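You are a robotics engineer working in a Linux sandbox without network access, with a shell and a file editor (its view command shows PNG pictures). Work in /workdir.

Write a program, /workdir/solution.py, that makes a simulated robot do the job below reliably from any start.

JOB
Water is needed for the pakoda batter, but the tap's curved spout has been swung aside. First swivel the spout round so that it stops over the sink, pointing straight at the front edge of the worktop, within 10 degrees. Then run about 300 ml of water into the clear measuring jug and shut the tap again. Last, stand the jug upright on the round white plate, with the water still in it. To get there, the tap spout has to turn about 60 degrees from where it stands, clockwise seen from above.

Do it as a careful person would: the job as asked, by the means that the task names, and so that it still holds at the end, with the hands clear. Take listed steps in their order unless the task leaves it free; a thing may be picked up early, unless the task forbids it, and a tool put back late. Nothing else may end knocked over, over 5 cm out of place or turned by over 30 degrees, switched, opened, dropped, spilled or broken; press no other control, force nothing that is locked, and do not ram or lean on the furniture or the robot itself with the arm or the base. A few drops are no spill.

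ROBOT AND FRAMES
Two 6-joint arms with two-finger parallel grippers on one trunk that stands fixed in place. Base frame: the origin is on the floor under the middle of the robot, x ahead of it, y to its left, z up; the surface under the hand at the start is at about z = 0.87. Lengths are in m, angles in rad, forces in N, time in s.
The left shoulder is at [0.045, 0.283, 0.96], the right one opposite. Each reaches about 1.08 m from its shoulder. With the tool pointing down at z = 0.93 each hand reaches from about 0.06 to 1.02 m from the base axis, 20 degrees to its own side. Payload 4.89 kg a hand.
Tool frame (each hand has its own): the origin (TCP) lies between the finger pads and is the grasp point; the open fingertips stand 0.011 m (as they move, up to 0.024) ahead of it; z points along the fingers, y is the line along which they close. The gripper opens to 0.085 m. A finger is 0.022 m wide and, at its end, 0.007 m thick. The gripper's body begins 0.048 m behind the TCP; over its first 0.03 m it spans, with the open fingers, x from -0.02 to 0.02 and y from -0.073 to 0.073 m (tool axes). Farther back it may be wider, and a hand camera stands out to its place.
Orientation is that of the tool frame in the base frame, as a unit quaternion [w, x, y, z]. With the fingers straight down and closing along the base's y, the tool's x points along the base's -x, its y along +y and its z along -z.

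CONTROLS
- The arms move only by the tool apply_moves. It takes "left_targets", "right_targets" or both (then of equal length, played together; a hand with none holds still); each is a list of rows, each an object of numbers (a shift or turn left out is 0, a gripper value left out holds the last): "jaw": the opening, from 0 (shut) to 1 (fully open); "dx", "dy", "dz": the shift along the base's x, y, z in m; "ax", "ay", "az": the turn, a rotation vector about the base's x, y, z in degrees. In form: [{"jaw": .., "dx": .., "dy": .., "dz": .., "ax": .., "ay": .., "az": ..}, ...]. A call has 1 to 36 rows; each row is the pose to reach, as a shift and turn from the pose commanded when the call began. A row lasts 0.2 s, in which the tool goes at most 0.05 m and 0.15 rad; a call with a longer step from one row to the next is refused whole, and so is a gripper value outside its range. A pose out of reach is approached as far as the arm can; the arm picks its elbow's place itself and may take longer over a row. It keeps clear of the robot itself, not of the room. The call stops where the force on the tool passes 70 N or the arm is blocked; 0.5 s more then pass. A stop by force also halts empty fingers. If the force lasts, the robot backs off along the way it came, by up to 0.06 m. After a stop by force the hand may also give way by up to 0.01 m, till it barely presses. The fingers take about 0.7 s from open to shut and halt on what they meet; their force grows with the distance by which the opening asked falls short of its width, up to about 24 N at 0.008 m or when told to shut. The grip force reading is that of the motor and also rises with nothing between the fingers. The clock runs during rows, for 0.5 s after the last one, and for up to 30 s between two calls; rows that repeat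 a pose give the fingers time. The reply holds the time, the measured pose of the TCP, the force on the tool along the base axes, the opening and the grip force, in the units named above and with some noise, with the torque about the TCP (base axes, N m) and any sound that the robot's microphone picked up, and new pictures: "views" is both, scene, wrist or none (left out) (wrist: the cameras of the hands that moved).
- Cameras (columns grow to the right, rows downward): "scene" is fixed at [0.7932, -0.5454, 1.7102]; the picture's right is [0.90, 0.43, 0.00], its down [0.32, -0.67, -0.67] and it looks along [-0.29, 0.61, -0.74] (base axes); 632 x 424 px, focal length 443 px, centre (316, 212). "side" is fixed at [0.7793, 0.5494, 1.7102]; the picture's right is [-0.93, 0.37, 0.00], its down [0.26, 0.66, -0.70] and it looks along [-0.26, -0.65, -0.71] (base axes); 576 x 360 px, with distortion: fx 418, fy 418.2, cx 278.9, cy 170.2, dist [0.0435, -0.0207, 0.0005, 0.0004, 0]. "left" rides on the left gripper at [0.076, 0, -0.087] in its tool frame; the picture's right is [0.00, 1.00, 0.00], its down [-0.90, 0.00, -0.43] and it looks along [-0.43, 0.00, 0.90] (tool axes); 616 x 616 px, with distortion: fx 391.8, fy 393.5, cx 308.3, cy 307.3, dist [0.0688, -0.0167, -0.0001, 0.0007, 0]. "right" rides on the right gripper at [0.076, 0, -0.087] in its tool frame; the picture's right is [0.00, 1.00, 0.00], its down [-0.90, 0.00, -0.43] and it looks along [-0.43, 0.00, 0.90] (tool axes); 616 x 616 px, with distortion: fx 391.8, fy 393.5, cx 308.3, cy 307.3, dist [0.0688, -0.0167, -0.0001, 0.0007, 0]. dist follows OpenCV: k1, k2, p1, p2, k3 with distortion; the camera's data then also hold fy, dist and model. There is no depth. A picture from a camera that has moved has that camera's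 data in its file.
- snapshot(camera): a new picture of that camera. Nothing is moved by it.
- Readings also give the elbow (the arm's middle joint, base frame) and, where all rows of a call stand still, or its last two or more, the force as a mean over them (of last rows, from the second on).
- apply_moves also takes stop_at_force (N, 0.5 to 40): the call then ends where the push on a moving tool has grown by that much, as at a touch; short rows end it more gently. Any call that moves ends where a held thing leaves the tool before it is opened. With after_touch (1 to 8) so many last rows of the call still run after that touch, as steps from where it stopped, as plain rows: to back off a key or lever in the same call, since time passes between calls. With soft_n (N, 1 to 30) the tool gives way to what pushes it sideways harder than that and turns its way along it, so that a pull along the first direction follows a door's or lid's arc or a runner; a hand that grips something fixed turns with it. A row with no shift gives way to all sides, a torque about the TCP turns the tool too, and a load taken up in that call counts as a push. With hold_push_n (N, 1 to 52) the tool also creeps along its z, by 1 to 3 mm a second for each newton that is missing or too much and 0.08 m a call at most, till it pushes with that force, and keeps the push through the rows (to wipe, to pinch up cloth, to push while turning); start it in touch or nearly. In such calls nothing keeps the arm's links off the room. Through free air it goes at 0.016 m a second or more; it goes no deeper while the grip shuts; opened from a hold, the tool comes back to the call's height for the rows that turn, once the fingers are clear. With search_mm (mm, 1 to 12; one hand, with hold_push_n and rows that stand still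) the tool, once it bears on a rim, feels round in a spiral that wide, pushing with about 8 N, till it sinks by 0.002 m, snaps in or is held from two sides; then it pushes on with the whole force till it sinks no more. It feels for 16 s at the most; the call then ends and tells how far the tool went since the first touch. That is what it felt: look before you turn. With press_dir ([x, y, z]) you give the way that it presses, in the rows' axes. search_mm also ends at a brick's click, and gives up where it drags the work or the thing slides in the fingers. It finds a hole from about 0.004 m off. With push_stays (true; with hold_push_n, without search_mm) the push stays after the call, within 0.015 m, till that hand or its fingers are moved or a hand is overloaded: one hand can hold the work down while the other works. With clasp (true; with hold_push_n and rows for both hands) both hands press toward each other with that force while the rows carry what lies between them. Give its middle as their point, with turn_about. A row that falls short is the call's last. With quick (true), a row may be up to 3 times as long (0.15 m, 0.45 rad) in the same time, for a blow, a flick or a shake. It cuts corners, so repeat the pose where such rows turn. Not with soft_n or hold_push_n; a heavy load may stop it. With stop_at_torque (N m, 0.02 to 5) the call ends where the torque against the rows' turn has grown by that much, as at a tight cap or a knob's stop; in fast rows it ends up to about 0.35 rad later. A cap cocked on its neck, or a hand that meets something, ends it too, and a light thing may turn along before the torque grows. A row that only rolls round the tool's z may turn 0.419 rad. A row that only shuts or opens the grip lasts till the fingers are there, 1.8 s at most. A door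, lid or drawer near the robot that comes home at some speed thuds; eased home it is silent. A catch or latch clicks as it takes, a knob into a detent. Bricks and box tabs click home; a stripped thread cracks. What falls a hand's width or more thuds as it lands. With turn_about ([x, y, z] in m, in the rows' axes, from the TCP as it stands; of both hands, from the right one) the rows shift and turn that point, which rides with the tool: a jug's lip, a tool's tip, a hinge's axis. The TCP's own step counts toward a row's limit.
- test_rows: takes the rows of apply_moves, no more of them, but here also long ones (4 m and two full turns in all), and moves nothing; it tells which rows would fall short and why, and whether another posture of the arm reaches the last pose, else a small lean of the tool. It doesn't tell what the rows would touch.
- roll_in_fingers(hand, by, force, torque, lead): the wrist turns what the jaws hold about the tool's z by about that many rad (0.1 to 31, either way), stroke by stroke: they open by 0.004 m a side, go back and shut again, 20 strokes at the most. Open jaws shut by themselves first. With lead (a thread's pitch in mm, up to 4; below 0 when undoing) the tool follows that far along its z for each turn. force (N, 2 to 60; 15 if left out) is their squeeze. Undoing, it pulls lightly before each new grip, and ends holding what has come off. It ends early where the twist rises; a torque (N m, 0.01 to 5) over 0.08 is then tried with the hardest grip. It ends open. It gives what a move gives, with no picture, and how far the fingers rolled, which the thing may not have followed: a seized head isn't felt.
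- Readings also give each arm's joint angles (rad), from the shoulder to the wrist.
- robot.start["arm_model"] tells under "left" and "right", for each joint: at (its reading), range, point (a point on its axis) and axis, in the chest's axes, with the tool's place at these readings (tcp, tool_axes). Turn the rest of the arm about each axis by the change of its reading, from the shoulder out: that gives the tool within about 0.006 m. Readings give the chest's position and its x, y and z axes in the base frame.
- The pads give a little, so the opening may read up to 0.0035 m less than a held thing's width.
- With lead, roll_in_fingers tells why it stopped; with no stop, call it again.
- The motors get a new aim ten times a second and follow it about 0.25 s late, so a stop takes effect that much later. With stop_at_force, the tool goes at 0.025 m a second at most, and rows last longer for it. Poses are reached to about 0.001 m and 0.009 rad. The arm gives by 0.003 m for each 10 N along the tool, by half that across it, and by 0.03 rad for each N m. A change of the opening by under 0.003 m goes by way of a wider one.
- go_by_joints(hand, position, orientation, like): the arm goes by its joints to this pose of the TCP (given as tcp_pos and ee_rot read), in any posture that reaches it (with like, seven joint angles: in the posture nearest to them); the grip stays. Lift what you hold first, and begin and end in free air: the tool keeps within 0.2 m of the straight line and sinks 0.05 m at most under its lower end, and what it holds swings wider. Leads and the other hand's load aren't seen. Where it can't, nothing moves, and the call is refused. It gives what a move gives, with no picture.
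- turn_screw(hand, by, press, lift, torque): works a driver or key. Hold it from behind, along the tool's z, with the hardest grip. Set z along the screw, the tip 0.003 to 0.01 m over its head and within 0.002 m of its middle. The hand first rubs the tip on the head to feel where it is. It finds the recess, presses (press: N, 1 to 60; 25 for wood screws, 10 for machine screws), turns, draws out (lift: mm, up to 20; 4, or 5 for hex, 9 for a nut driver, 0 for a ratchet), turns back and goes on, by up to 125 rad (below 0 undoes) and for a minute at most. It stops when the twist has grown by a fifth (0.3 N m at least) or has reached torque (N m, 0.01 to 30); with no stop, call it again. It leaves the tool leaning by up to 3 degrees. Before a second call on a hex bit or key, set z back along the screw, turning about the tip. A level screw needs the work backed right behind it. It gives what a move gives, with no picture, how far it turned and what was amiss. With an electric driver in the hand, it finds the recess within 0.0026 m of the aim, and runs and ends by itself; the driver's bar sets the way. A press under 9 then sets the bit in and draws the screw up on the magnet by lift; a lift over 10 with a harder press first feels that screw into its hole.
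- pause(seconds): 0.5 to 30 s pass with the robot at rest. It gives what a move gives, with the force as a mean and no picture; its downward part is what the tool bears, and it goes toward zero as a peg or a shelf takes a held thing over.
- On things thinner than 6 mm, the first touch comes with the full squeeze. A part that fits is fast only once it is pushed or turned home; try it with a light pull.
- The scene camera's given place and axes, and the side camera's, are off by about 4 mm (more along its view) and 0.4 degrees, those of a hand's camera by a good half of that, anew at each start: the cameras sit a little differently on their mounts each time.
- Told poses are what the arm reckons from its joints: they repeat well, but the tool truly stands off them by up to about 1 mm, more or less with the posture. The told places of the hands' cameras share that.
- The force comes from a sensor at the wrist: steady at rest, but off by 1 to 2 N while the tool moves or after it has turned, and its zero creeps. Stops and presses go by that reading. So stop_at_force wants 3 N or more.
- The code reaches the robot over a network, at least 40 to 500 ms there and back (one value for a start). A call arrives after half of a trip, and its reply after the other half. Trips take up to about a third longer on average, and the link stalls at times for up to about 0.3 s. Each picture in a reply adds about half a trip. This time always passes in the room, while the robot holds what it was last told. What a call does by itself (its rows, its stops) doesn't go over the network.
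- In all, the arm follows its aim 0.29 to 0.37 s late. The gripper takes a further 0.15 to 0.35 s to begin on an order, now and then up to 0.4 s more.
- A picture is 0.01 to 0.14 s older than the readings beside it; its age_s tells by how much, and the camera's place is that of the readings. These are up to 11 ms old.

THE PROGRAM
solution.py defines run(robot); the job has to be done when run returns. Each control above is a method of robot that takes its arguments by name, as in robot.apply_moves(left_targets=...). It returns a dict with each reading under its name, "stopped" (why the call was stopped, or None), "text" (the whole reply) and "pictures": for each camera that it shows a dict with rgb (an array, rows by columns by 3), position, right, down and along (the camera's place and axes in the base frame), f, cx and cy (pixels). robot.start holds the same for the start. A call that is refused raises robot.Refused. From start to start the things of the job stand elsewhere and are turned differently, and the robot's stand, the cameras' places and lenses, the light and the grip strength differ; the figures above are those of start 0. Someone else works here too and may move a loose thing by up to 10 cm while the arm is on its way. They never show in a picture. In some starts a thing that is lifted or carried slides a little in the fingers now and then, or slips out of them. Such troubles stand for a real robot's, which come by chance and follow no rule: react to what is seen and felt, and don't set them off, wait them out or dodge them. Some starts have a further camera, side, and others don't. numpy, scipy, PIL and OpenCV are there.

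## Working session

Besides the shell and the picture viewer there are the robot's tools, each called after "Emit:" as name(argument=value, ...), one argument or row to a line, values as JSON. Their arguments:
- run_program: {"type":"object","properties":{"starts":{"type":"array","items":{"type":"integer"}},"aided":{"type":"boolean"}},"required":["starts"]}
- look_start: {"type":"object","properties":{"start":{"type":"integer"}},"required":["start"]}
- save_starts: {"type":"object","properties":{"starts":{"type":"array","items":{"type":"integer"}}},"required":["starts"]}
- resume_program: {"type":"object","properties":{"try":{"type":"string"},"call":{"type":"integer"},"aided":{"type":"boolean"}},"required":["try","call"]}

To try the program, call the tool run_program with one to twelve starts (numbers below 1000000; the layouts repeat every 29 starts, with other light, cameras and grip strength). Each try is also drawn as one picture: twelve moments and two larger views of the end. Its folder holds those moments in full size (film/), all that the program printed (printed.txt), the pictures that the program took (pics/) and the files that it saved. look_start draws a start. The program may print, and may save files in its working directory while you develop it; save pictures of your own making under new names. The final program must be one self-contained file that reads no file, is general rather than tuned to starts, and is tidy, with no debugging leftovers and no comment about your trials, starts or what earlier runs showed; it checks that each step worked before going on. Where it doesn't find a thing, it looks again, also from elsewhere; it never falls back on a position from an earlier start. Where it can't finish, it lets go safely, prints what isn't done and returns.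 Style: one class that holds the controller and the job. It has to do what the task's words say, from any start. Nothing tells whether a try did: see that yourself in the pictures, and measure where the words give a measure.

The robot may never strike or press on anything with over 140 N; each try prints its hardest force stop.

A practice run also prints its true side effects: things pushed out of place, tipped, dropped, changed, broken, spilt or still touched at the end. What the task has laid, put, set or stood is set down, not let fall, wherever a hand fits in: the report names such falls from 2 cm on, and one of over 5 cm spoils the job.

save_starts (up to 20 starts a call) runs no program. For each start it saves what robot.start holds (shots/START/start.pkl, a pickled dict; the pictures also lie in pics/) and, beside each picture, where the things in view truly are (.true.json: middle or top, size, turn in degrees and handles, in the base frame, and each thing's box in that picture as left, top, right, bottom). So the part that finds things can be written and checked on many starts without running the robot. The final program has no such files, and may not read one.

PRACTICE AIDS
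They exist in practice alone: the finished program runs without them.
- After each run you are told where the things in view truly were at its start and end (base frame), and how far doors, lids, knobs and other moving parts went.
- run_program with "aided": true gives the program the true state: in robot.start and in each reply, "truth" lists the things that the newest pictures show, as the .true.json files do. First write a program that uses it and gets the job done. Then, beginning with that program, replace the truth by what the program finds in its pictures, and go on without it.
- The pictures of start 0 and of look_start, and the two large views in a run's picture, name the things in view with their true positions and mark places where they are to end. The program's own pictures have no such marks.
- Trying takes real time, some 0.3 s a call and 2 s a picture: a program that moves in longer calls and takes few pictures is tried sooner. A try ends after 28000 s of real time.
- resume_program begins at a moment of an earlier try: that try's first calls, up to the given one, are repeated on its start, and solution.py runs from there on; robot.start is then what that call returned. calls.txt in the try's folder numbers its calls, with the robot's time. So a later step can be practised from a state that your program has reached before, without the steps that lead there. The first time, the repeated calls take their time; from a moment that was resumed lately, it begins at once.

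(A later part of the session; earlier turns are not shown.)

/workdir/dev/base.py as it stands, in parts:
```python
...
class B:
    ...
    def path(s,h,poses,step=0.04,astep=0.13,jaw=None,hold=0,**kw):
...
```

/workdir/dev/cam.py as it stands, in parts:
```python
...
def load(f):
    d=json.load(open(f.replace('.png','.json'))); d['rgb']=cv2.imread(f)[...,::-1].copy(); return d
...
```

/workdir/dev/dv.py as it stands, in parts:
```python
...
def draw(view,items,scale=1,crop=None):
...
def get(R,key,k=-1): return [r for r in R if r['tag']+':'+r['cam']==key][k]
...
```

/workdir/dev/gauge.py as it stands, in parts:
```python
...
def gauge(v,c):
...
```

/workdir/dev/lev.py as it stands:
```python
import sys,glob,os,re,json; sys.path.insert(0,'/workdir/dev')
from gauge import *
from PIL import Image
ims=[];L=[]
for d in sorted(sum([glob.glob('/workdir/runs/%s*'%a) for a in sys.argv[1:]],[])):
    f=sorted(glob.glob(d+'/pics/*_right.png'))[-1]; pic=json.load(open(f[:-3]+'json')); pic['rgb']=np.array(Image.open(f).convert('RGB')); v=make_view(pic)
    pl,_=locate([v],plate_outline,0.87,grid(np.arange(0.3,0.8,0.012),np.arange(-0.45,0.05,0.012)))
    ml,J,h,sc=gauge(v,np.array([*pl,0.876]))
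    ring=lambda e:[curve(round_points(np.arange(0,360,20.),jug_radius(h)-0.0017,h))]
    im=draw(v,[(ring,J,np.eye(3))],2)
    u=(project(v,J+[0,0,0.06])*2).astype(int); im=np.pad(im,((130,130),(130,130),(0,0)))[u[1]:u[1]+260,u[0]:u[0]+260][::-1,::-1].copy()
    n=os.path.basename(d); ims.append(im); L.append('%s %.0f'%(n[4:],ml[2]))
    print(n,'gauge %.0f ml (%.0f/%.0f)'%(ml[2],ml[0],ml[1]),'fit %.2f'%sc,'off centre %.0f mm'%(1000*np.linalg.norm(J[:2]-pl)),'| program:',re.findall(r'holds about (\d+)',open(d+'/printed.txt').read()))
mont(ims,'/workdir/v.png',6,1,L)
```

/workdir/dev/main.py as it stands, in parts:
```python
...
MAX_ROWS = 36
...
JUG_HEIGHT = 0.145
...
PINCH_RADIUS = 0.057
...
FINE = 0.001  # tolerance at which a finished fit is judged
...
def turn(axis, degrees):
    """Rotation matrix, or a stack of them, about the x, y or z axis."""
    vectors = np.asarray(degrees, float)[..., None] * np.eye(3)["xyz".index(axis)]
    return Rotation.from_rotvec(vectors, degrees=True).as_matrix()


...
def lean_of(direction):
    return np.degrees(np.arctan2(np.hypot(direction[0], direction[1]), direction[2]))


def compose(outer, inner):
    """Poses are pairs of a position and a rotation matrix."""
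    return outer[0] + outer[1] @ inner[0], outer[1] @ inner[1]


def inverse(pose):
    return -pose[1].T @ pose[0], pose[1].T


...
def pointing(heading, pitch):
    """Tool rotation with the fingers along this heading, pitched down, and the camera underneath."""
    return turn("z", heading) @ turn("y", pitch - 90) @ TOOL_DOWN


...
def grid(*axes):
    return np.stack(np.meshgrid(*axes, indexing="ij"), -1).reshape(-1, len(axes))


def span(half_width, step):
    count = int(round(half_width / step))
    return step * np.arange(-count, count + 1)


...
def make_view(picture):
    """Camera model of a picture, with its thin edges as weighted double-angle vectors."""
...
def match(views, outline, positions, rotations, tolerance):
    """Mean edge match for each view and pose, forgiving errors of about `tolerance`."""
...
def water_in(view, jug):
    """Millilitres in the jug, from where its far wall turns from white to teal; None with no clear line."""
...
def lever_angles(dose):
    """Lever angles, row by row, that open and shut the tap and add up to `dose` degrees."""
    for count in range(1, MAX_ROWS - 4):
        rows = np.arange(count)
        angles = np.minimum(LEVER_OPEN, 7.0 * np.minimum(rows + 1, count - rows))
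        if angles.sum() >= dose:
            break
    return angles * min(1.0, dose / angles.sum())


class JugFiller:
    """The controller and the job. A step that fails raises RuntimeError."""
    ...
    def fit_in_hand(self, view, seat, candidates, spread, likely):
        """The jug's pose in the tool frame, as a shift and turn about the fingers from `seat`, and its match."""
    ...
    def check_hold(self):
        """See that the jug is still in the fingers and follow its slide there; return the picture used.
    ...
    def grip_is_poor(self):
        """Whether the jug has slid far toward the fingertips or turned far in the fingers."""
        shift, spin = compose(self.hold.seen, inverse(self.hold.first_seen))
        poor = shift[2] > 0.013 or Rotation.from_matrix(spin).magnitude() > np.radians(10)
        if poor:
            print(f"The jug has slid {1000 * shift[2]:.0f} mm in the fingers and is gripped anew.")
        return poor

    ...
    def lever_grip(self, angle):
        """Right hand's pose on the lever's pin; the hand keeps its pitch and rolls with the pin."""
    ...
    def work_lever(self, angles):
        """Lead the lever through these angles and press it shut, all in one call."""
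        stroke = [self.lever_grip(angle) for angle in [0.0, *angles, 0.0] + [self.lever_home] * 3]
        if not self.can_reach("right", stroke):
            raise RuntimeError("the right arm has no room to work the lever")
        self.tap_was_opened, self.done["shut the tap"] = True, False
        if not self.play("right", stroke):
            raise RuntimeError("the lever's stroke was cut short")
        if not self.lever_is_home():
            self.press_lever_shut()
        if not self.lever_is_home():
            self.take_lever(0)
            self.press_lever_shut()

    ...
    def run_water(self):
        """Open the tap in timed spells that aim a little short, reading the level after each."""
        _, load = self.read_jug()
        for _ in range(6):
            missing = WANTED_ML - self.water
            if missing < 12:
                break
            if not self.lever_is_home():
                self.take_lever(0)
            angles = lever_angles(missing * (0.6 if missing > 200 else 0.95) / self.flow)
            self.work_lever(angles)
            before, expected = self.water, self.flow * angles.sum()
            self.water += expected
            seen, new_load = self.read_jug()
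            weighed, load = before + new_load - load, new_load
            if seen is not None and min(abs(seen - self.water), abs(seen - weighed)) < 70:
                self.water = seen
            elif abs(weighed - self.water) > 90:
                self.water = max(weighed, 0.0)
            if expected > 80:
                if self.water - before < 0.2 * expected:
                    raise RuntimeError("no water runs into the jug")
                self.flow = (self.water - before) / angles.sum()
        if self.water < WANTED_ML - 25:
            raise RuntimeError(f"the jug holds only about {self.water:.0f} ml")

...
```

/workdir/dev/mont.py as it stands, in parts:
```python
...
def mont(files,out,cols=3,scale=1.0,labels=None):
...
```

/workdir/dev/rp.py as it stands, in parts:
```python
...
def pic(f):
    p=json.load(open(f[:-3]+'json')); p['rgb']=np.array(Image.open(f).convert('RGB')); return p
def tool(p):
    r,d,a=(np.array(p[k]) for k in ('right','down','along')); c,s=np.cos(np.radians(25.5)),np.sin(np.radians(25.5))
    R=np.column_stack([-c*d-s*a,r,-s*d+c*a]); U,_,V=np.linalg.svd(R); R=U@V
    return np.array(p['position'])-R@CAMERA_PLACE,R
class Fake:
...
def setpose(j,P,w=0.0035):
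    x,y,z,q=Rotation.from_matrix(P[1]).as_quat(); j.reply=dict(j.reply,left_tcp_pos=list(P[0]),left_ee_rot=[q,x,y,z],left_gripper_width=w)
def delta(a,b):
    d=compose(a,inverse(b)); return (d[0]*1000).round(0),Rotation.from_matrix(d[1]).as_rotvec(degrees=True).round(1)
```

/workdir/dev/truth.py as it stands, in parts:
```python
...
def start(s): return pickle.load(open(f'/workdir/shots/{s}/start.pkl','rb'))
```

```bash
cd /workdir; cp dev/main.py solution.py; for s in 301 300; do echo == $s; grep -n -i "lever\|water_in\|read_jug\|play" runs/025_start$s/log.txt; done; cd dev; timeout 200 python3 lev.py 025_; grep -n "lever_is_home\|take_lever" ../runs/02[23]_*/log.txt | awk '{print}' | cut -c9-140 | head -70
```

```text
== 301
26:[ 70.9] best_turn lever_outline 0.0 0.95
30:[ 73.2] water_in None
31:[ 73.2] read_jug weight 250
32:[ 73.2] lever_is_home False [-0.5, 0.5, 0.1] -5.0
33:[ 81.0] take_lever [-0.61, -3.16, 0.12] 0.0115
34:[ 81.0] lever_angles 514 28
35:[ 88.4] lever_is_home False [-12.3, -5.1, -0.1] -5.0
36:[ 89.6] lever_is_home False [-11.7, -5.1, 0.1] -5.0
37:[ 90.9] lever_is_home True [-24.9, -8.6, 0.1] -5.0
38:[ 90.9] lever_is_home True [-24.9, -8.6, 0.1] -7.0
39:[ 90.9] work_lever [-24.21, -8.44, 0.03] 0.0112
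43:[ 93.0] water_in 184
44:[ 93.0] read_jug weight 460
45:[ 93.0] lever_is_home True [-24.8, -8.5, 0.1] -7.0
46:[ 93.0] lever_angles 310 18
47:[ 99.3] lever_is_home True [-21.5, -6.3, -0.5] -7.0
48:[ 99.3] lever_is_home True [-21.5, -6.3, -0.5] -7.0
49:[ 99.3] work_lever [-20.64, -6.22, -0.18] 0.0112
53:[101.4] water_in 315
54:[101.4] read_jug weight 587
58:[108.6] water_in 300
59:[108.6] read_jug weight 601
60:[108.6] best_turn lever_outline -2.0 0.98
64:[114.3] water_in 300
65:[114.3] read_jug weight 573
74:[135.8] play left stopped in row 10 (left hand): the force on the tool changed by as much as was asked; the commanded pose now l [0.7, -0.3, -2.9] []
== 300
24:[ 75.8] play left stopped in row 10 (left hand): the force on the tool changed by as much as was asked; the commanded pose now l [-0.2, 0.2, -0.7] []
35:[100.1] best_turn lever_outline -2.0 0.98
39:[102.7] water_in None
40:[102.7] read_jug weight 120
41:[102.7] lever_is_home False [-0.4, 0.7, 0.1] -5.0
42:[111.0] take_lever [1.61, -8.91, -0.05] 0.0115
43:[111.0] lever_angles 514 28
44:[118.7] lever_is_home False [-9.3, -13.6, 1.4] -5.0
45:[120.2] lever_is_home False [-9.0, -13.7, 1.7] -5.0
46:[121.7] lever_is_home True [-18.7, -16.3, 0.2] -5.0
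47:[121.7] lever_is_home True [-18.7, -16.3, 0.2] -7.0
48:[121.7] work_lever [-19.01, -16.03, 0.41] 0.0113
52:[123.9] water_in 207
53:[123.9] read_jug weight 288
54:[123.9] lever_is_home True [-18.8, -16.1, 0.3] -7.0
55:[123.9] lever_angles 219 13
56:[129.7] lever_is_home True [-13.6, -11.1, 0.3] -7.0
57:[129.7] lever_is_home True [-13.6, -11.1, 0.3] -7.0
58:[129.7] work_lever [-12.35, -11.47, 0.57] 0.0113
62:[131.9] water_in 310
63:[131.9] read_jug weight 417
67:[139.8] water_in 300
68:[139.8] read_jug weight 458
69:[139.8] best_turn lever_outline 0.0 1.03
73:[146.5] water_in 300
74:[146.5] read_jug weight 425
83:[171.8] play left stopped in row 10 (left hand): the force on the tool changed by as much as was asked; the commanded pose now l [0.5, 0.0, -2.5] []
025_start300 gauge 310 ml (315/306) fit 0.68 off centre 4 mm | program: ['310']
025_start301 gauge 307 ml (310/304) fit 0.56 off centre 3 mm | program: ['315']
022_start10/log.txt:39:[109.7] take_lever [-1.59, 0.5, 0.0] 0.0119
022_start10/log.txt:41:[117.2] lever_is_home True [-20.4, -2.4, 1.0] -5.0
022_start10/log.txt:49:[127.3] lever_is_home True [-20.6, -2.9, -0.5] -5.0
022_start11/log.txt:42:[108.6] take_lever [-0.45, -1.63, 0.0] 0.0116
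022_start11/log.txt:44:[116.0] lever_is_home True [-34.6, -11.2, 0.1] -9.0
022_start11/log.txt:52:[124.0] lever_is_home True [-34.4, -9.9, -1.0] -9.0
022_start3/log.txt:46:[112.8] take_lever [-1.57, 1.91, 0.22] 0.0122
022_start3/log.txt:48:[120.2] lever_is_home True [-19.7, 0.3, 0.6] -5.0
022_start3/log.txt:58:[139.3] lever_is_home False [-3.7, 2.4, 3.4] -5.0
022_start3/log.txt:59:[140.6] lever_is_home False [-3.2, 2.8, 3.6] -5.0
022_start3/log.txt:60:[142.0] lever_is_home False [-5.1, 3.0, 3.1] -5.0
022_start3/log.txt:61:[143.3] lever_is_home False [-11.8, 0.0, 4.7] -5.0
022_start9/log.txt:32:[ 97.2] take_lever [-1.26, 1.39, -0.53] 0.0125
022_start9/log.txt:34:[105.1] lever_is_home True [-17.6, -1.3, -0.5] -5.0
022_start9/log.txt:42:[116.3] lever_is_home True [-17.3, 1.0, -1.2] -5.0
023_start3/log.txt:42:[ 93.8] lever_is_home False [-0.1, -0.6, -0.3] -5.0
023_start3/log.txt:43:[101.6] take_lever [-0.71, 1.83, 0.04] 0.0122
023_start3/log.txt:45:[109.1] lever_is_home True [-20.9, 0.2, 1.0] -5.0
023_start3/log.txt:46:[109.1] lever_is_home True [-20.9, 0.2, 1.0] -5.0
023_start3/log.txt:55:[120.6] lever_is_home False [-2.9, -0.7, 3.0] -5.0
023_start3/log.txt:56:[127.1] take_lever [0.84, -3.62, 0.22] 0.0122
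023_start3/log.txt:58:[133.3] lever_is_home True [-27.3, -5.2, 0.0] -5.0
023_start3/log.txt:59:[133.3] lever_is_home True [-27.3, -5.2, 0.0] -5.0
023_start3/log.txt:66:[135.4] lever_is_home True [-27.3, -5.3, 0.6] -5.0
023_start3/log.txt:68:[139.7] lever_is_home True [-19.5, 0.3, 2.9] -5.0
023_start3/log.txt:69:[139.7] lever_is_home True [-19.5, 0.3, 2.9] -5.0
023_start5/log.txt:42:[129.7] lever_is_home False [0.2, -0.2, 0.3] -5.0
023_start5/log.txt:43:[138.8] take_lever [-1.33, 0.38, -0.17] 0.0122
023_start5/log.txt:45:[146.8] lever_is_home False [-10.8, -1.1, 0.0] -1.0
023_start5/log.txt:46:[148.3] lever_is_home False [-10.9, -0.8, -0.2] -1.0
023_start5/log.txt:47:[149.9] lever_is_home False [-12.7, -1.7, -0.2] -1.0
023_start5/log.txt:48:[151.5] lever_is_home True [-22.4, -3.9, -0.4] -1.0
023_start5/log.txt:49:[151.5] lever_is_home True [-22.4, -3.9, -0.4] -5.0
023_start5/log.txt:56:[153.8] lever_is_home True [-22.7, -4.0, -0.4] -5.0
023_start5/log.txt:58:[161.4] lever_is_home True [-22.1, -2.8, 0.0] -5.0
023_start5/log.txt:59:[161.4] lever_is_home True [-22.1, -2.8, 0.0] -5.0
```

```bash
cd /workdir; cat > solution.py <<'EOF'
def run(robot):
    print(robot.start["text"])
    for c in ("right", "scene", "left"):
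        robot.snapshot(camera=c)
EOF
cat dev/rp.py
```

```text
import sys,glob,json,os; sys.path.insert(0,'/workdir/dev')
from dv import *
from PIL import Image
def pic(f):
    p=json.load(open(f[:-3]+'json')); p['rgb']=np.array(Image.open(f).convert('RGB')); return p
def tool(p):
    r,d,a=(np.array(p[k]) for k in ('right','down','along')); c,s=np.cos(np.radians(25.5)),np.sin(np.radians(25.5))
    R=np.column_stack([-c*d-s*a,r,-s*d+c*a]); U,_,V=np.linalg.svd(R); R=U@V
    return np.array(p['position'])-R@CAMERA_PLACE,R
class Fake:
    start={'pictures':{}, 'left_ee_rot':[0,0,1,0],'right_ee_rot':[0,0,1,0],'left_tcp_pos':[0,0,0],'right_tcp_pos':[0,0,0]}
def setpose(j,P,w=0.0035):
    x,y,z,q=Rotation.from_matrix(P[1]).as_quat(); j.reply=dict(j.reply,left_tcp_pos=list(P[0]),left_ee_rot=[q,x,y,z],left_gripper_width=w)
def delta(a,b):
    d=compose(a,inverse(b)); return (d[0]*1000).round(0),Rotation.from_matrix(d[1]).as_rotvec(degrees=True).round(1)
```

Emit:
resume_program(
  try="024_start301",
  call=58,
  aided=true,
)

```text
start 301: the program ran to its end; ended at 101 s after 3 calls; force stops 1, the hardest at 70 N; side effects: jug is still touched; sink unit sink tap lever is still touched; picture: runs/026_start301/film.png
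truly, at the start (base frame, m): tap spout middle [0.871, 0.138, 1.142], turned to 60.0 degrees (shut 0.0, open 60.0); measuring jug middle [0.743, -0.154, 0.942], turned -75.0 degrees; side plate top [0.529, -0.16, 0.876], turned -5.0 degrees; side plate middle [0.529, -0.16, 0.88], turned -5.0 degrees
truly, at the end (base frame, m): tap spout middle [0.832, 0.207, 1.142], turned to -1.1 degrees (shut 0.0, open 60.0); measuring jug middle [0.707, 0.191, 0.798], turned -46.0 degrees; side plate top [0.529, -0.16, 0.876], turned -5.0 degrees; tap lever middle [0.91, 0.146, 0.942], turned to 0.1 degrees (shut 0.0, open 40.0); plug middle [0.904, 0.395, 0.886], turned -90.0 degrees; bottle of washing-up liquid middle [0.89, -0.15, 0.994], turned -90.0 degrees; lid middle [0.89, -0.15, 1.109], turned -90.0 degrees; side plate middle [0.529, -0.16, 0.88], turned -5.0 degrees; sponge middle [0.8, 0.55, 0.886]
truly, parts that move: tap spout turns from 0 (shut) to 60 (open) degrees: 60 at the start, -1.1 to 60 on the way, -1.1 at the end; tap lever turns from 0 (shut) to 40 (open) degrees: 0 at the start, 0 to 0.6 on the way, 0.1 at the end; kitchen scale tare button slides from 0 (shut) to 2 (open) mm: -0 at the start, -0 to -0 on the way, -0 at the end
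time_s: 100.1
left_tcp_pos: [0.6421, 0.1931, 0.8448]
left_ee_rot: [0.024, 0.647, 0.762, 0.027]
left_ft_force: [-0.4, 0.6, -5.5]
left_mean force: [-0.6, 0.46, -5.19]
left_ft_torque: [-0.1, 0.17, 0.02]
left_gripper_width: 0.0035
left_finger_force: 32.6
left_joint angles: [0.164, 0.487, 0.0, 1.798, 2.351, 1.592, -1.244]
left_elbow: [0.255, 0.3809, 1.3359]
right_tcp_pos: [0.9077, 0.1377, 1.0125]
right_ee_rot: [0.47, -0.229, 0.837, 0.16]
right_ft_force: [-2.9, -0.3, -0.2]
right_mean force: [-19.06, -7.78, 3.17]
right_ft_torque: [0.06, -0.1, -0.17]
right_gripper_width: 0.0112
right_finger_force: 36.7
right_joint angles: [0.412, 1.058, 0.0, 0.822, 2.911, 1.414, -0.033]
right_elbow: [0.3959, -0.265, 1.1691]
right joints allow a turn about the tool's z of: [2.967, -2.967]
chest position: [0.0001, -0.0001, 0.96]
chest axes: [[1.0, 0.0, 0.0], [0.0, 1.0, 0.0], [0.0, 0.0, 1.0]]
stops so far: 1, the hardest at 70 N
stopped in row 22 (right hand): the force on the tool passed its limit at 70 N (the readings are from after the stop); the commanded pose is now the measured one
```

```bash
cd /workdir; cp dev/main.py solution.py
```

```text
(no output)
```

```bash
cd /workdir/dev; cat gauge.py; ls ../runs/024_start300/pics | grep png | tr '\n' ' '; grep -n "def mont" -A14 dv.py; grep -n "def draw" -A12 dv.py
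```

```text
from dv import *
def gauge(v,c):
    po=lambda q:(c+q,turn('z',0*q[:,0]))
    q,sc=fit([v],jug_body_outline,po,grid(span(0.02,0.004),span(0.02,0.004),span(0.006,0.003)),[0.002]*3,0.003,3); J=c+q
    b=bearing_of(v.eye-J); H=np.arange(0.015,0.07,0.00025)[:,None]; out=[]; prof=[]
    for a,sg in ((np.linspace(-50,50,120),-1),(np.linspace(130,230,120),1)):
        im=sample(v.rgb,project(v,J+round_points(b+a,jug_radius(H)-0.0017,H))); g=np.log(im[...,0]+5)
        s=sg*np.median(gaussian_filter1d(gaussian_filter1d(g,3,axis=1),3,axis=0,order=1),axis=1); prof.append(s)
    best=max(((prof[0][i]+prof[1][k],i,k) for i in range(len(H)) for k in range(max(0,i-16),min(len(H),i+17))))
    hs=H[best[1],0],H[best[2],0]
    return [np.interp(h,JUG_MARK_HEIGHTS,JUG_MARK_ML) for h in (*hs,np.mean(hs))],J,np.mean(hs),sc
if __name__=='__main__':
    import re
    for run in ['010_start31','010_start32']+['011_start%d'%s for s in range(40,52)]:
        R=recs(run); c=R[-1]['pic']['position']+np.array([0.1,0.22,-0.17]); o=[]
        for r in (get(R,'jug_is_on_plate:right'),R[-1]):
            ml,J,h,sc=gauge(make_view(r['pic']),c); o.append('%3.0f %3.0f -> %3.0f (z %.3f %.2f)'%(*ml,J[2],sc))
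        print(run,*o,re.findall(r'holds about (\d+)',open(f'../runs/{run}/printed.txt').read()),sep=' | ')
000_left.png 000_right.png 000_scene.png 000_side.png 003_left.png 006_left.png 008_right.png 009_scene.png 010_side.png 019_left.png 020_right.png 021_scene.png 022_side.png 026_right.png 027_left.png 028_scene.png 029_side.png 031_left.png 033_right.png 034_scene.png 036_left.png 037_left.png 043_left.png 045_left.png 048_left.png 051_left.png 053_left.png 061_left.png 062_left.png 067_left.png 069_left.png 072_left.png 075_right.png 077_left.png 087_left.png 094_left.png 099_left.png 100_right.png 104_left.png 109_left.png 116_left.png 119_right.png 120_left.png 121_scene.png 122_side.png 124_left.png 125_right.png 126_scene.png 128_left.png 129_left.png 134_left.png 136_left.png 139_left.png 140_right.png 141_scene.png 142_side.png 144_left.png 145_right.png 146_left.png 147_scene.png 148_side.png 156_right.png 157_left.png 158_scene.png 159_side.png 160_right.png 161_left.png 162_scene.png 165_left.png 166_right.png 167_scene.png 168_side.png 5:def draw(view,items,scale=1,crop=None):
6-    im=cv2.resize(view.rgb[...,::-1].astype(np.uint8),None,fx=scale,fy=scale,interpolation=cv2.INTER_CUBIC); allp=[]
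7-    for outline,p,R in items:
8-        P,_=placed(outline,view,np.array(p,float).reshape(1,3),np.array(R).reshape(1,3,3)); px=(project(view,P)[0]+0.5)*scale-0.5; allp.append(px)
9-        for u,v in px: cv2.circle(im,(int(round(u)),int(round(v))),1,(0,0,255),-1)
10-    if crop:
11-        px=np.vstack(allp); px=px[(px>0).all(1)&(px<im.shape[1]).all(1)]; c=((px.min(0)+px.max(0))/2).astype(int); c=np.clip(c,crop//2,np.array(im.shape[1::-1])-crop//2)
12-        im=im[c[1]-crop//2:c[1]+crop//2,c[0]-crop//2:c[0]+crop//2]
13-    return im
14-RUNS=['007_start2','007_start6']+['008_start%d'%i for i in (1,3,4,5,7,8,9,10)]
15-def get(R,key,k=-1): return [r for r in R if r['tag']+':'+r['cam']==key][k]
16-def tj(r):
17-    t=[t for t in r['truth'] if t['name']=='measuring jug'][0]; y=np.radians(t['yaw'])
```

```bash
cd /workdir/dev; cat > chk300.py <<'EOF'
from rp import *
from gauge import gauge
d='/workdir/runs/024_start300/pics/'
c=np.array([0.478,-0.219,0.876])
for n in ('160_right','166_right','161_left','165_left'):
    v=make_view(pic(d+n+'.png')); ml,J,h,sc=gauge(v,c); print(n,np.round(ml),J.round(3),round(sc,2),'water_in',water_in(v,(J,np.eye(3))))
ims=[];L=[]
for n in ('072_left','077_left','087_left','094_left','099_left','104_left','109_left','116_left','129_left','134_left','136_left','139_left'):
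    ims.append(cv2.resize(pic(d+n+'.png')['rgb'][::-1,::-1,::-1],(390,390),interpolation=cv2.INTER_AREA)); L.append(n)
mont(ims,'/workdir/v.png',4,1,L)
EOF
timeout 200 python3 chk300.py
```

```text
160_right [339. 335. 337.] [ 0.473 -0.22   0.875] 0.69 water_in 334.677419354839
166_right [343. 335. 339.] [ 0.472 -0.221  0.876] 0.69 water_in 332.66129032258095
161_left [363. 331. 347.] [ 0.474 -0.213  0.878] 0.55 water_in 328.6290322580648
165_left [540. 540. 540.] [ 0.468 -0.2    0.882] 0.14 water_in None
```

View /workdir/v.png

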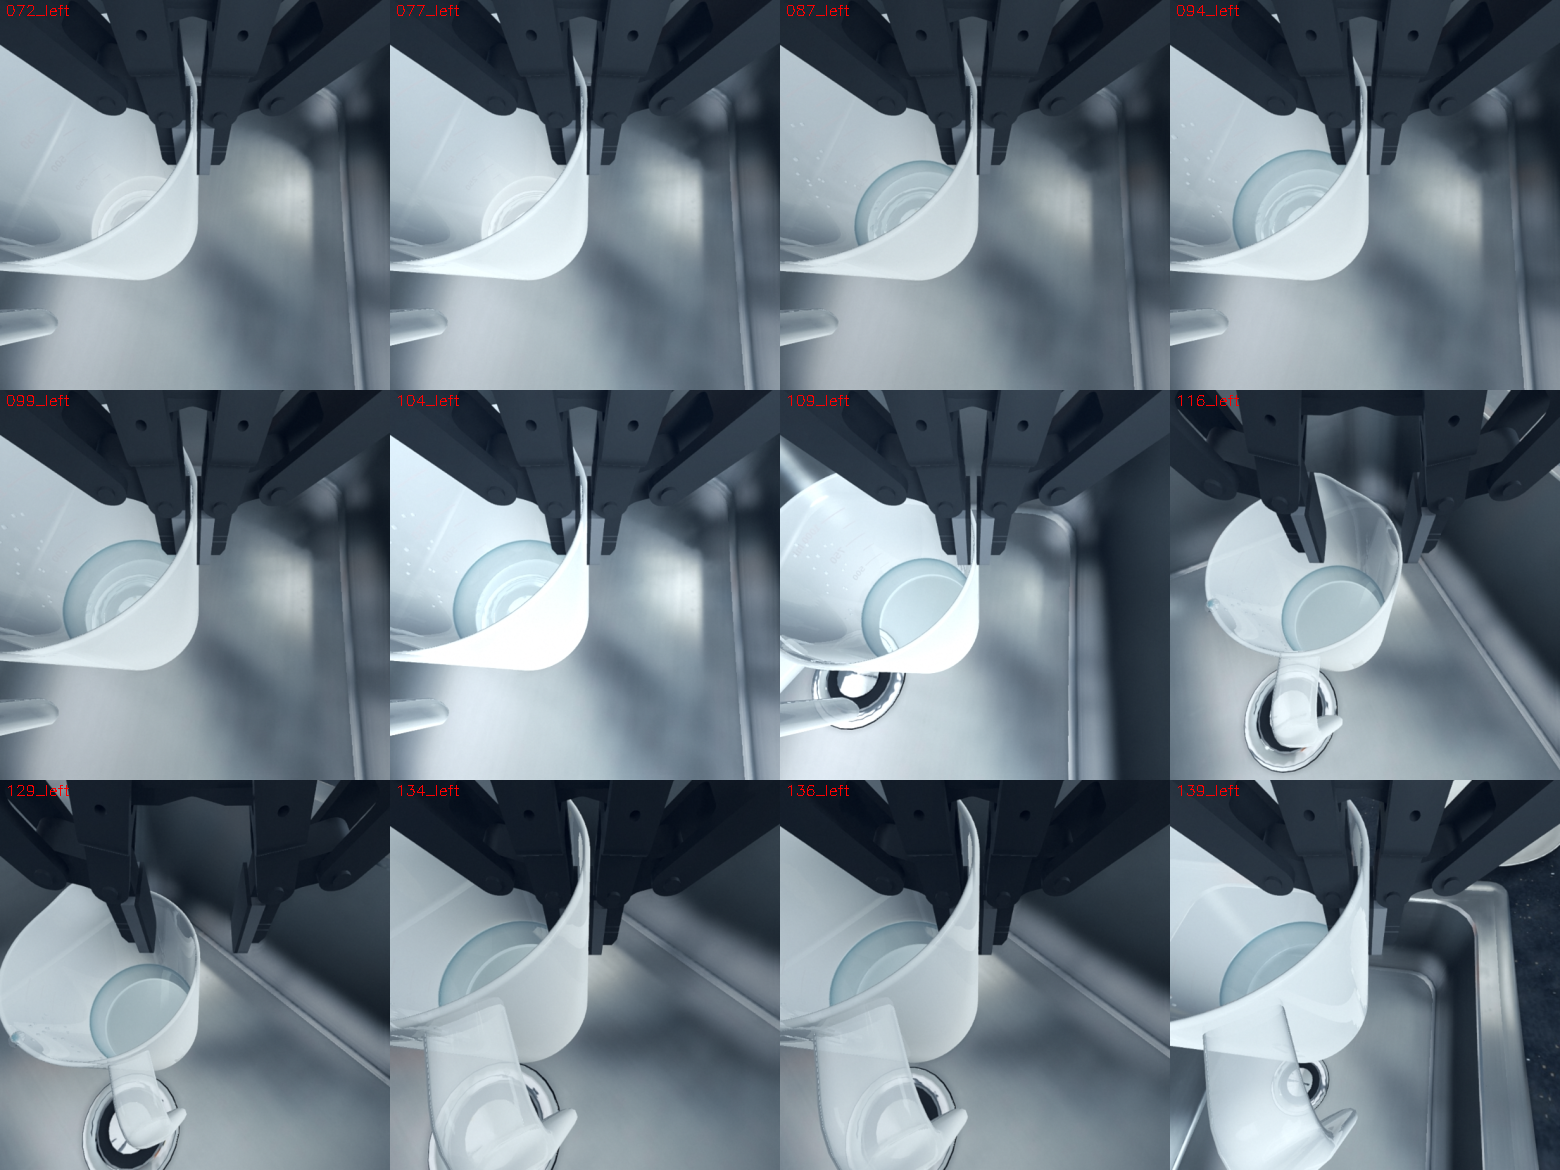

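```bash
cd /workdir/dev; cat > chk300b.py <<'EOF'
from rp import *
d='/workdir/runs/024_start300/pics/'
j=JugFiller(Fake())
def lookfn(p):
    def look(*c): return [make_view(p)]
    return look
def first(name,sidey):
    p=pic(d+name+'.png'); P=tool(p); setpose(j,P); v=make_view(p)
    best=None
    for side in (1,-1):
      for hb in range(0,360,30):
        at_wall = np.array([PINCH_RADIUS, 0, JUG_HEIGHT - 0.026]), turn("y", 4) @ pointing(90 * side, 90)
        pinch=compose((np.zeros(3),turn('z',hb)),at_wall)
        o=span(0.006,0.003)
        if inverse(pinch)[0][1]*sidey<0: continue
        seen,score=j.fit_in_hand(v,inverse(pinch),grid(o,o,o,[0],[0],span(8,4)),[0.002,0.0015,0.002,1,1,1.5],[0.004,0.003,0.004,1.5,1.5,5])
        if best is None or score>best[0]: best=(score,seen,inverse(pinch),side,hb)
    return best
ims=[];L=[]
b=first('062_left',1); print('first',b[0],b[3:],delta(b[1],b[2]))
j.hold=SimpleNamespace(planned=b[2],first_seen=b[1],seen=b[1])
for n in ('062','067','069','072','077','087','094','099','104','109'):
    p=pic(d+n+'_left.png'); P=tool(p); setpose(j,P); j.look=lookfn(p); v=j.check_hold()
    J=compose(P,j.hold.seen); sc=match([v],held_jug_outline,J[0][None],J[1][None],FINE).mean()
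    print(n,delta(j.hold.seen,j.hold.first_seen),round(sc,2),'lean %.1f'%lean_of(J[1][:,2]),water_in(v,J))
    im=draw(v,[(held_jug_outline,J[0],J[1])],1); ims.append(cv2.resize(im[::-1,::-1],(390,390),interpolation=cv2.INTER_AREA)); L.append(n)
mont(ims,'/workdir/v.png',4,1,L)
EOF
timeout 400 python3 chk300b.py
```

```text
first 0.4212511262733799 (1, 30) (array([ 6., -5., 10.]), array([  1.3,  -3.7, -10.9]))
062 (array([ 0., -0.,  0.]), array([-0. ,  0. ,  0.1])) 0.42 lean 4.3 None
067 (array([-1.,  2., -0.]), array([-2.1, -2. ,  1.1])) 0.45 lean 6.6 None
069 (array([-9.,  4., -2.]), array([-0.6,  2.8,  6.7])) 0.7 lean 1.6 None
072 (array([-8.,  2., -1.]), array([-1.2,  2.4,  6. ])) 0.73 lean 0.8 None
077 (array([-8.,  2., -1.]), array([-1.2,  2.4,  6. ])) 0.74 lean 0.8 None
087 (array([-8.,  2., -1.]), array([-1.1,  2.4,  5.9])) 0.71 lean 0.7 189.45312500000017
094 (array([-8.,  3.,  1.]), array([-0.5,  2.4,  6.2])) 0.76 lean 0.4 324.5967741935487
099 (array([-8.,  3.,  2.]), array([-0.4,  2.5,  6.3])) 0.76 lean 0.4 328.6290322580648
104 (array([-8.,  3.,  1.]), array([-0.4,  2.6,  6.3])) 0.69 lean 0.4 326.61290322580675
109 (array([-10.,   3.,  33.]), array([-0.3,  2.7,  5.7])) 0.66 lean 0.6 328.6290322580648
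```

View /workdir/v.png

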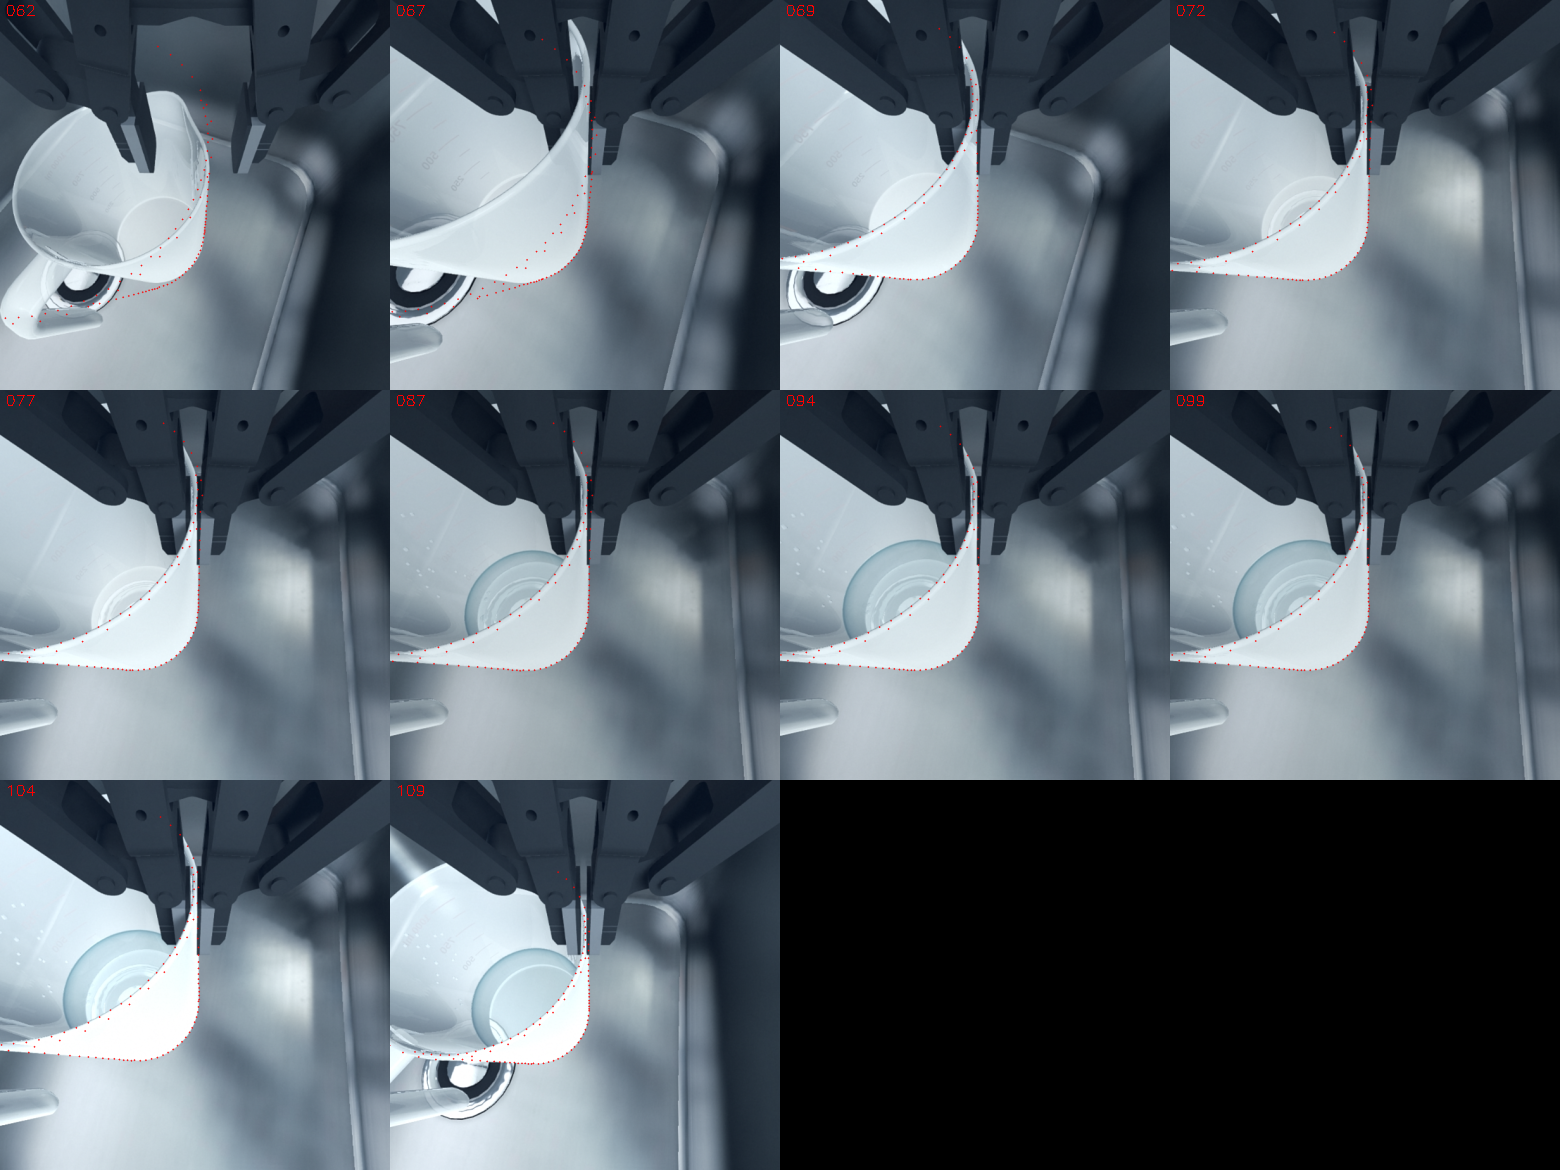

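```bash
cd /workdir/dev; sed -i "s/first('062_left',1)/first('067_left',1)/; s/for n in ('062','067'/for n in ('067'/" chk300b.py; timeout 400 python3 chk300b.py; python3 - <<'EOF'
import glob,re
rows=[]
for f in sorted(glob.glob('/workdir/runs/0[12]*/log.txt')):
    L=open(f).read().split('\n'); seq=[];dose=None;w=0
    for l in L:
        m=re.search(r'lever_angles (\d+) (\d+)',l)
        if m: dose=int(m[1]); continue
        m=re.search(r'water_in (\w+)',l)
        if m and dose is not None:
            if m[1]!='None': seq.append((dose,int(m[1])-w)); w=int(m[1])
            dose=None
    if len(seq)>1 and f>'/workdir/runs/016':
        print(f.split('/')[3],' '.join('%d->%d(%.2f)'%(d,x,x/d) for d,x in seq),'ratio %.2f'%((seq[1][1]/seq[1][0])/(seq[0][1]/seq[0][0])),w)
EOF
```

```text
first 0.6723480521453707 (1, 300) (array([ 0., -1., -4.]), array([ 0.2,  0.5, -2.6]))
067 (array([ 0.,  0., -0.]), array([ 0., -0.,  0.])) 0.67 lean 0.3 None
069 (array([ 0.,  0., 12.]), array([ 0.4, -1.6,  1. ])) 0.7 lean 1.6 None
072 (array([ 0., -0., 14.]), array([ 0.4, -2.1,  0.5])) 0.74 lean 0.6 None
077 (array([ 0., -0., 15.]), array([ 0.2, -1.9,  0.8])) 0.76 lean 0.4 None
087 (array([ 1., -0., 16.]), array([ 0.5, -1.9,  0.8])) 0.75 lean 0.3 207.03125000000017
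094 (array([ 0., -0., 16.]), array([ 0.5, -1.8,  1. ])) 0.76 lean 0.2 330.6451612903229
099 (array([ 0., -0., 16.]), array([ 0.5, -1.8,  1. ])) 0.76 lean 0.3 330.6451612903229
104 (array([ 1., -0., 16.]), array([ 0.6, -1.7,  1. ])) 0.69 lean 0.4 330.6451612903229
109 (array([ 4., -1., 45.]), array([ 0.4, -2.1,  5.1])) 0.62 lean 0.5 316.53225806451644
016_start2 514->199(0.39) 260->101(0.39) ratio 1.00 300
016_start24 514->191(0.37) 292->101(0.35) ratio 0.93 292
016_start3 514->158(0.31) 461->159(0.34) ratio 1.12 317
017_start18 514->191(0.37) 292->109(0.37) ratio 1.00 300
017_start27 514->180(0.35) 344->133(0.39) ratio 1.10 313
017_start4 514->156(0.30) 411->126(0.31) 58->14(0.24) ratio 1.01 296
017_start7 514->184(0.36) 326->110(0.34) ratio 0.94 294
019_start10 514->156(0.30) 449->154(0.34) ratio 1.13 310
019_start2 514->197(0.38) 254->99(0.39) ratio 1.02 296
019_start4 514->146(0.28) 417->130(0.31) 73->20(0.27) ratio 1.10 296
020_start5 514->170(0.33) 374->132(0.35) ratio 1.07 302
022_start10 514->154(0.30) 461->161(0.35) ratio 1.17 315
022_start11 514->193(0.38) 269->95(0.35) ratio 0.94 288
022_start3 514->160(0.31) 427->191(0.45) ratio 1.44 351
022_start9 514->150(0.29) 486->160(0.33) ratio 1.13 310
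023_start3 514->166(0.32) 394->102(0.26) 117->36(0.31) ratio 0.80 304
023_start5 514->180(0.35) 327->112(0.34) ratio 0.98 292
025_start300 514->207(0.40) 219->103(0.47) ratio 1.17 310
025_start301 514->184(0.36) 310->131(0.42) ratio 1.18 315
```

```bash
cd /workdir/dev; cat > creep.py <<'EOF'
from rp import *
import pickle
for f in sorted(glob.glob('/workdir/runs/0[12]*/rec.pkl')):
    if f<'/workdir/runs/014': continue
    R=pickle.load(open(f,'rb')); z=[];a=[]
    for r in R:
        h=r.get('hold')
        if h and 'first' in h:
            d=delta(h['seen'],h['first']); z.append(d[0][2]); a.append(np.linalg.norm(d[1]))
    if z: print(f.split('/')[3],'z max %.0f'%max(z),'turn max %.1f'%max(a),[int(v) for v in z][:24])
EOF
timeout 300 python3 creep.py
```

```text
015_start0 z max 2 turn max 1.2 [0, 0, 1, 1, 2, 2, 2, 2, 2, 2, 2, 2, 2, 2, 2, 2, 2, 2, 1, 1, 1, 1]
015_start1 z max 1 turn max 0.5 [0, 0, 0, 1, 1, 1, 1, 0, 0, 0, 0, 0, 0, 0, 0, 0, 0, -1, -1, -1, -1, 0, 0, 0]
015_start24 z max 4 turn max 0.3 [0, 0, 0, 0, 0, 0, 0, 0, 0, 0, 0, 0, 0, 2, 2, 2, 2, 4, 4, 4, 4]
015_start3 z max -0 turn max 0.6 [0, 0, 0, 0, -1, -1, -1, -1, -1, -1, -1, -1, -1, -1, -1, -1, -1, 0, 0, 0, 0, 0, 0, 0]
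015_start4 z max 1 turn max 0.6 [0, 0, 1, 1, 0, 0, 0, 0, 1, 1, 1, 1, 1, 1, 1, 1, 1, 1, 1, 1, 0, 0, 0]
015_start5 z max -0 turn max 1.0 [0, 0, 0, 0, 0, 0, 0, 0, 0, 0, 0, 0, 0, 0, 0, 0, 0, 0, 0, 0, 0, 0]
015_start7 z max 20 turn max 2.8 [0, 1, 3, 5, 6, 6, 7, 6, 6, 7, 7, 7, 7, 7, 6, 6, 6, 6, 7, 7, 7, 8, 8, 8]
015_start8 z max 32 turn max 2.0 [0, 1, 1, 1, 1, 0, 0, 0, 31, 31, 31, 31, 31, 31, 32, 32, 32, 32]
015_start9 z max 1 turn max 0.9 [0, 0, 0, 1, 0, 0, 0, 0, 1, 0, 0, 0, 1, 0, 0, 0, 1, 1, 1, 1, 0, 0, 0, 0]
016_start2 z max 3 turn max 0.5 [0, 0, 0, 0, 0, 1, 1, 1, 0, 1, 0, 0, 1, 2, 2, 2, 2, 3, 3, 3, 3]
016_start24 z max -0 turn max 0.9 [0, 0, 0, 0, 0, 0, 0, 0, 0, 0, 0, 0, 0, 0, 0, 0, 0, 0, 0, 0, 0]
016_start27 z max -0 turn max 0.0 [0]
016_start3 z max -0 turn max 0.9 [0, 0, 0, 0, 0, 0, 0, 0, -1, -1, -1, -1, -2, -2, -2, -2, -2, -1, -1, -1, -1]
017_start18 z max 11 turn max 1.2 [0, 2, 4, 6, 7, 7, 7, 7, 8, 8, 8, 8, 8, 9, 9, 9, 9, 11, 11, 11, 11]
017_start27 z max 7 turn max 1.8 [0, 0, 0, 0, 1, 0, 6, 6, 6, 7, 7, 7, 7, 7, 7, 7, 7, 7, 7, 7, 7, 7, 7]
017_start4 z max 1 turn max 0.8 [0, 0, 1, 0, 0, 0, 0, 0, 0, 0, 0, 0, 0, 0, 0, 0, 0, 0, 0, 0, 0, 0, 0, 0]
017_start5 z max -0 turn max 0.3 [0, 0, 0, 0, -1]
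017_start7 z max 1 turn max 2.2 [0, 0, 1, 1, 1, 1, 1, 1, 1, 1, 1, 1, 1, 1, 1, 1, 1, 1, 1, 1]
019_start10 z max 1 turn max 2.0 [0, 0, 0, 0, 0, 1, 1, 0, 0, 0, 0, 0, 0, 1, 1, 1, 1, 1, 1, 1, 1]
019_start2 z max 1 turn max 0.7 [0, 0, 0, 0, 0, 0, 0, 0, 0, 0, 0, 0, 0, 0, 0, 0, 0, 0, 1, 1, 1, 1]
019_start4 z max -0 turn max 0.7 [0, 0, 0, 0, 0, 0, 0, 0, 0, 0, 0, 0, 0, 0, 0, 0, 0, 0, 0, 0, 0, 0, 0, 0]
020_start5 z max 0 turn max 1.3 [0, -1, -2, -2, -3, -2, -2, -2, -2, -2, -2, -2, -2, -2, -2, -2, -2, -2]
022_start10 z max 3 turn max 0.9 [0, 0, 0, 0, 0, 1, 1, 2, 2, 2, 2, 2, 2, 2, 2, 2, 2, 3, 3, 3, 3]
022_start11 z max 5 turn max 0.7 [0, 0, 1, 0, 3, 4, 4, 4, 5, 5, 5, 5, 5, 5, 5, 5, 5, 5, 5, 5, 5, 5]
022_start3 z max 24 turn max 0.8 [0, 0, 0, 0, 0, 0, -1, -1, -1, 24, 24, 24, 24, 24, 0, -1, -2, -2, -2, -2, -2, -2, -2, -2]
022_start9 z max 36 turn max 3.3 [0, -1, -1, 0, -1, -1, -1, 0, -1, -1, 0, 0, 0, 36, 36, 36, 36, 35, 35, 35, 35]
023_start3 z max 25 turn max 1.6 [0, 0, 0, 0, 0, 0, 0, 0, 0, 25, 25, 25, 24, 24, 25, 0, 0, 0, 0, 0, 0, 0, 0, 0]
023_start5 z max 0 turn max 1.4 [0, 0, 0, 0, 0, 0, 0, 0, 0, -1, -1, -1, -1, -1, -1, -1, -1, 0, 0, 0, 0]
025_start300 z max -0 turn max 0.6 [0, 0, 0, -1, 0, 0, 0, 0, 0, 0, 0, 0, 0, 0, 0, 0, 0, 0, 0, 0, 0, 0]
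025_start301 z max -0 turn max 0.6 [0, 0, 0, 0, 0, 0, 0, 0, 0, 0, 0, 0, 0, 0, 0, 0, 0, 0, 0, 0, 0]
```

```bash
cd /workdir/dev; python3 - <<'EOF'
s = open('main.py').read()
def rep(a, b):
    global s
    assert s.count(a) == 1, (s.count(a), a)
    s = s.replace(a, b)
rep("    for count in range(1, MAX_ROWS - 4):\n", "    for count in range(1, MAX_ROWS - 7):\n")
rep('''        """Lead the lever through these angles and press it shut, all in one call."""
        stroke = [self.lever_grip(angle) for angle in [0.0, *angles, 0.0] + [self.lever_home] * 3]
''', '''        """Lead the lever through these angles and ease it onto its stop, all in one call."""
        easing = [*np.linspace(3.0, self.lever_home, 5), self.lever_home, self.lever_home]
        stroke = [self.lever_grip(angle) for angle in [0.0, *angles, *easing]]
''')
rep('''            angles = lever_angles(missing * (0.6 if missing > 200 else 0.95) / self.flow)
''', '''            share = np.interp(missing, [30, 100, 300], [1.0, 0.85, 0.6])
            angles = lever_angles(share * missing / self.flow)
''')
rep("poor = shift[2] > 0.013 or", "poor = shift[2] > 0.01 or")
open('main.py','w').write(s)
EOF
diff main_v9.py main.py; python3 - <<'EOF'
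import sys; sys.path.insert(0,'/workdir/dev')
from main import *
for d in (10,25,30,60,300,514,600,5000): a=lever_angles(d); print(d,len(a)+8,a.sum().round(),a[[0,-1]].round(1),a.max().round(1))
EOF
cp main.py ../solution.py; cp main.py main_v10.py; python3 -c "print([(n,n%29) for n in (408,411,416,417,430,431,406,409,413,415,424,433)])"
```

```text
395c395
<     for count in range(1, MAX_ROWS - 4):
---
>     for count in range(1, MAX_ROWS - 7):
743c743
<         poor = shift[2] > 0.013 or Rotation.from_matrix(spin).magnitude() > np.radians(10)
---
>         poor = shift[2] > 0.01 or Rotation.from_matrix(spin).magnitude() > np.radians(10)
857,858c857,859
<         """Lead the lever through these angles and press it shut, all in one call."""
<         stroke = [self.lever_grip(angle) for angle in [0.0, *angles, 0.0] + [self.lever_home] * 3]
---
>         """Lead the lever through these angles and ease it onto its stop, all in one call."""
>         easing = [*np.linspace(3.0, self.lever_home, 5), self.lever_home, self.lever_home]
>         stroke = [self.lever_grip(angle) for angle in [0.0, *angles, *easing]]
912c913,914
<             angles = lever_angles(missing * (0.6 if missing > 200 else 0.95) / self.flow)
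---
>             share = np.interp(missing, [30, 100, 300], [1.0, 0.85, 0.6])
>             angles = lever_angles(share * missing / self.flow)
10 10 10.0 [5. 5.] 5.0
25 11 25.0 [6.2 6.2] 12.5
30 12 30.0 [5. 5.] 10.0
60 13 60.0 [6.8 6.8] 19.4
300 25 300.0 [7. 7.] 19.9
514 36 514.0 [6.9 6.9] 19.7
600 36 522.0 [7. 7.] 20.0
5000 36 522.0 [7. 7.] 20.0
[(408, 2), (411, 5), (416, 10), (417, 11), (430, 24), (431, 25), (406, 0), (409, 3), (413, 7), (415, 9), (424, 18), (433, 27)]
```

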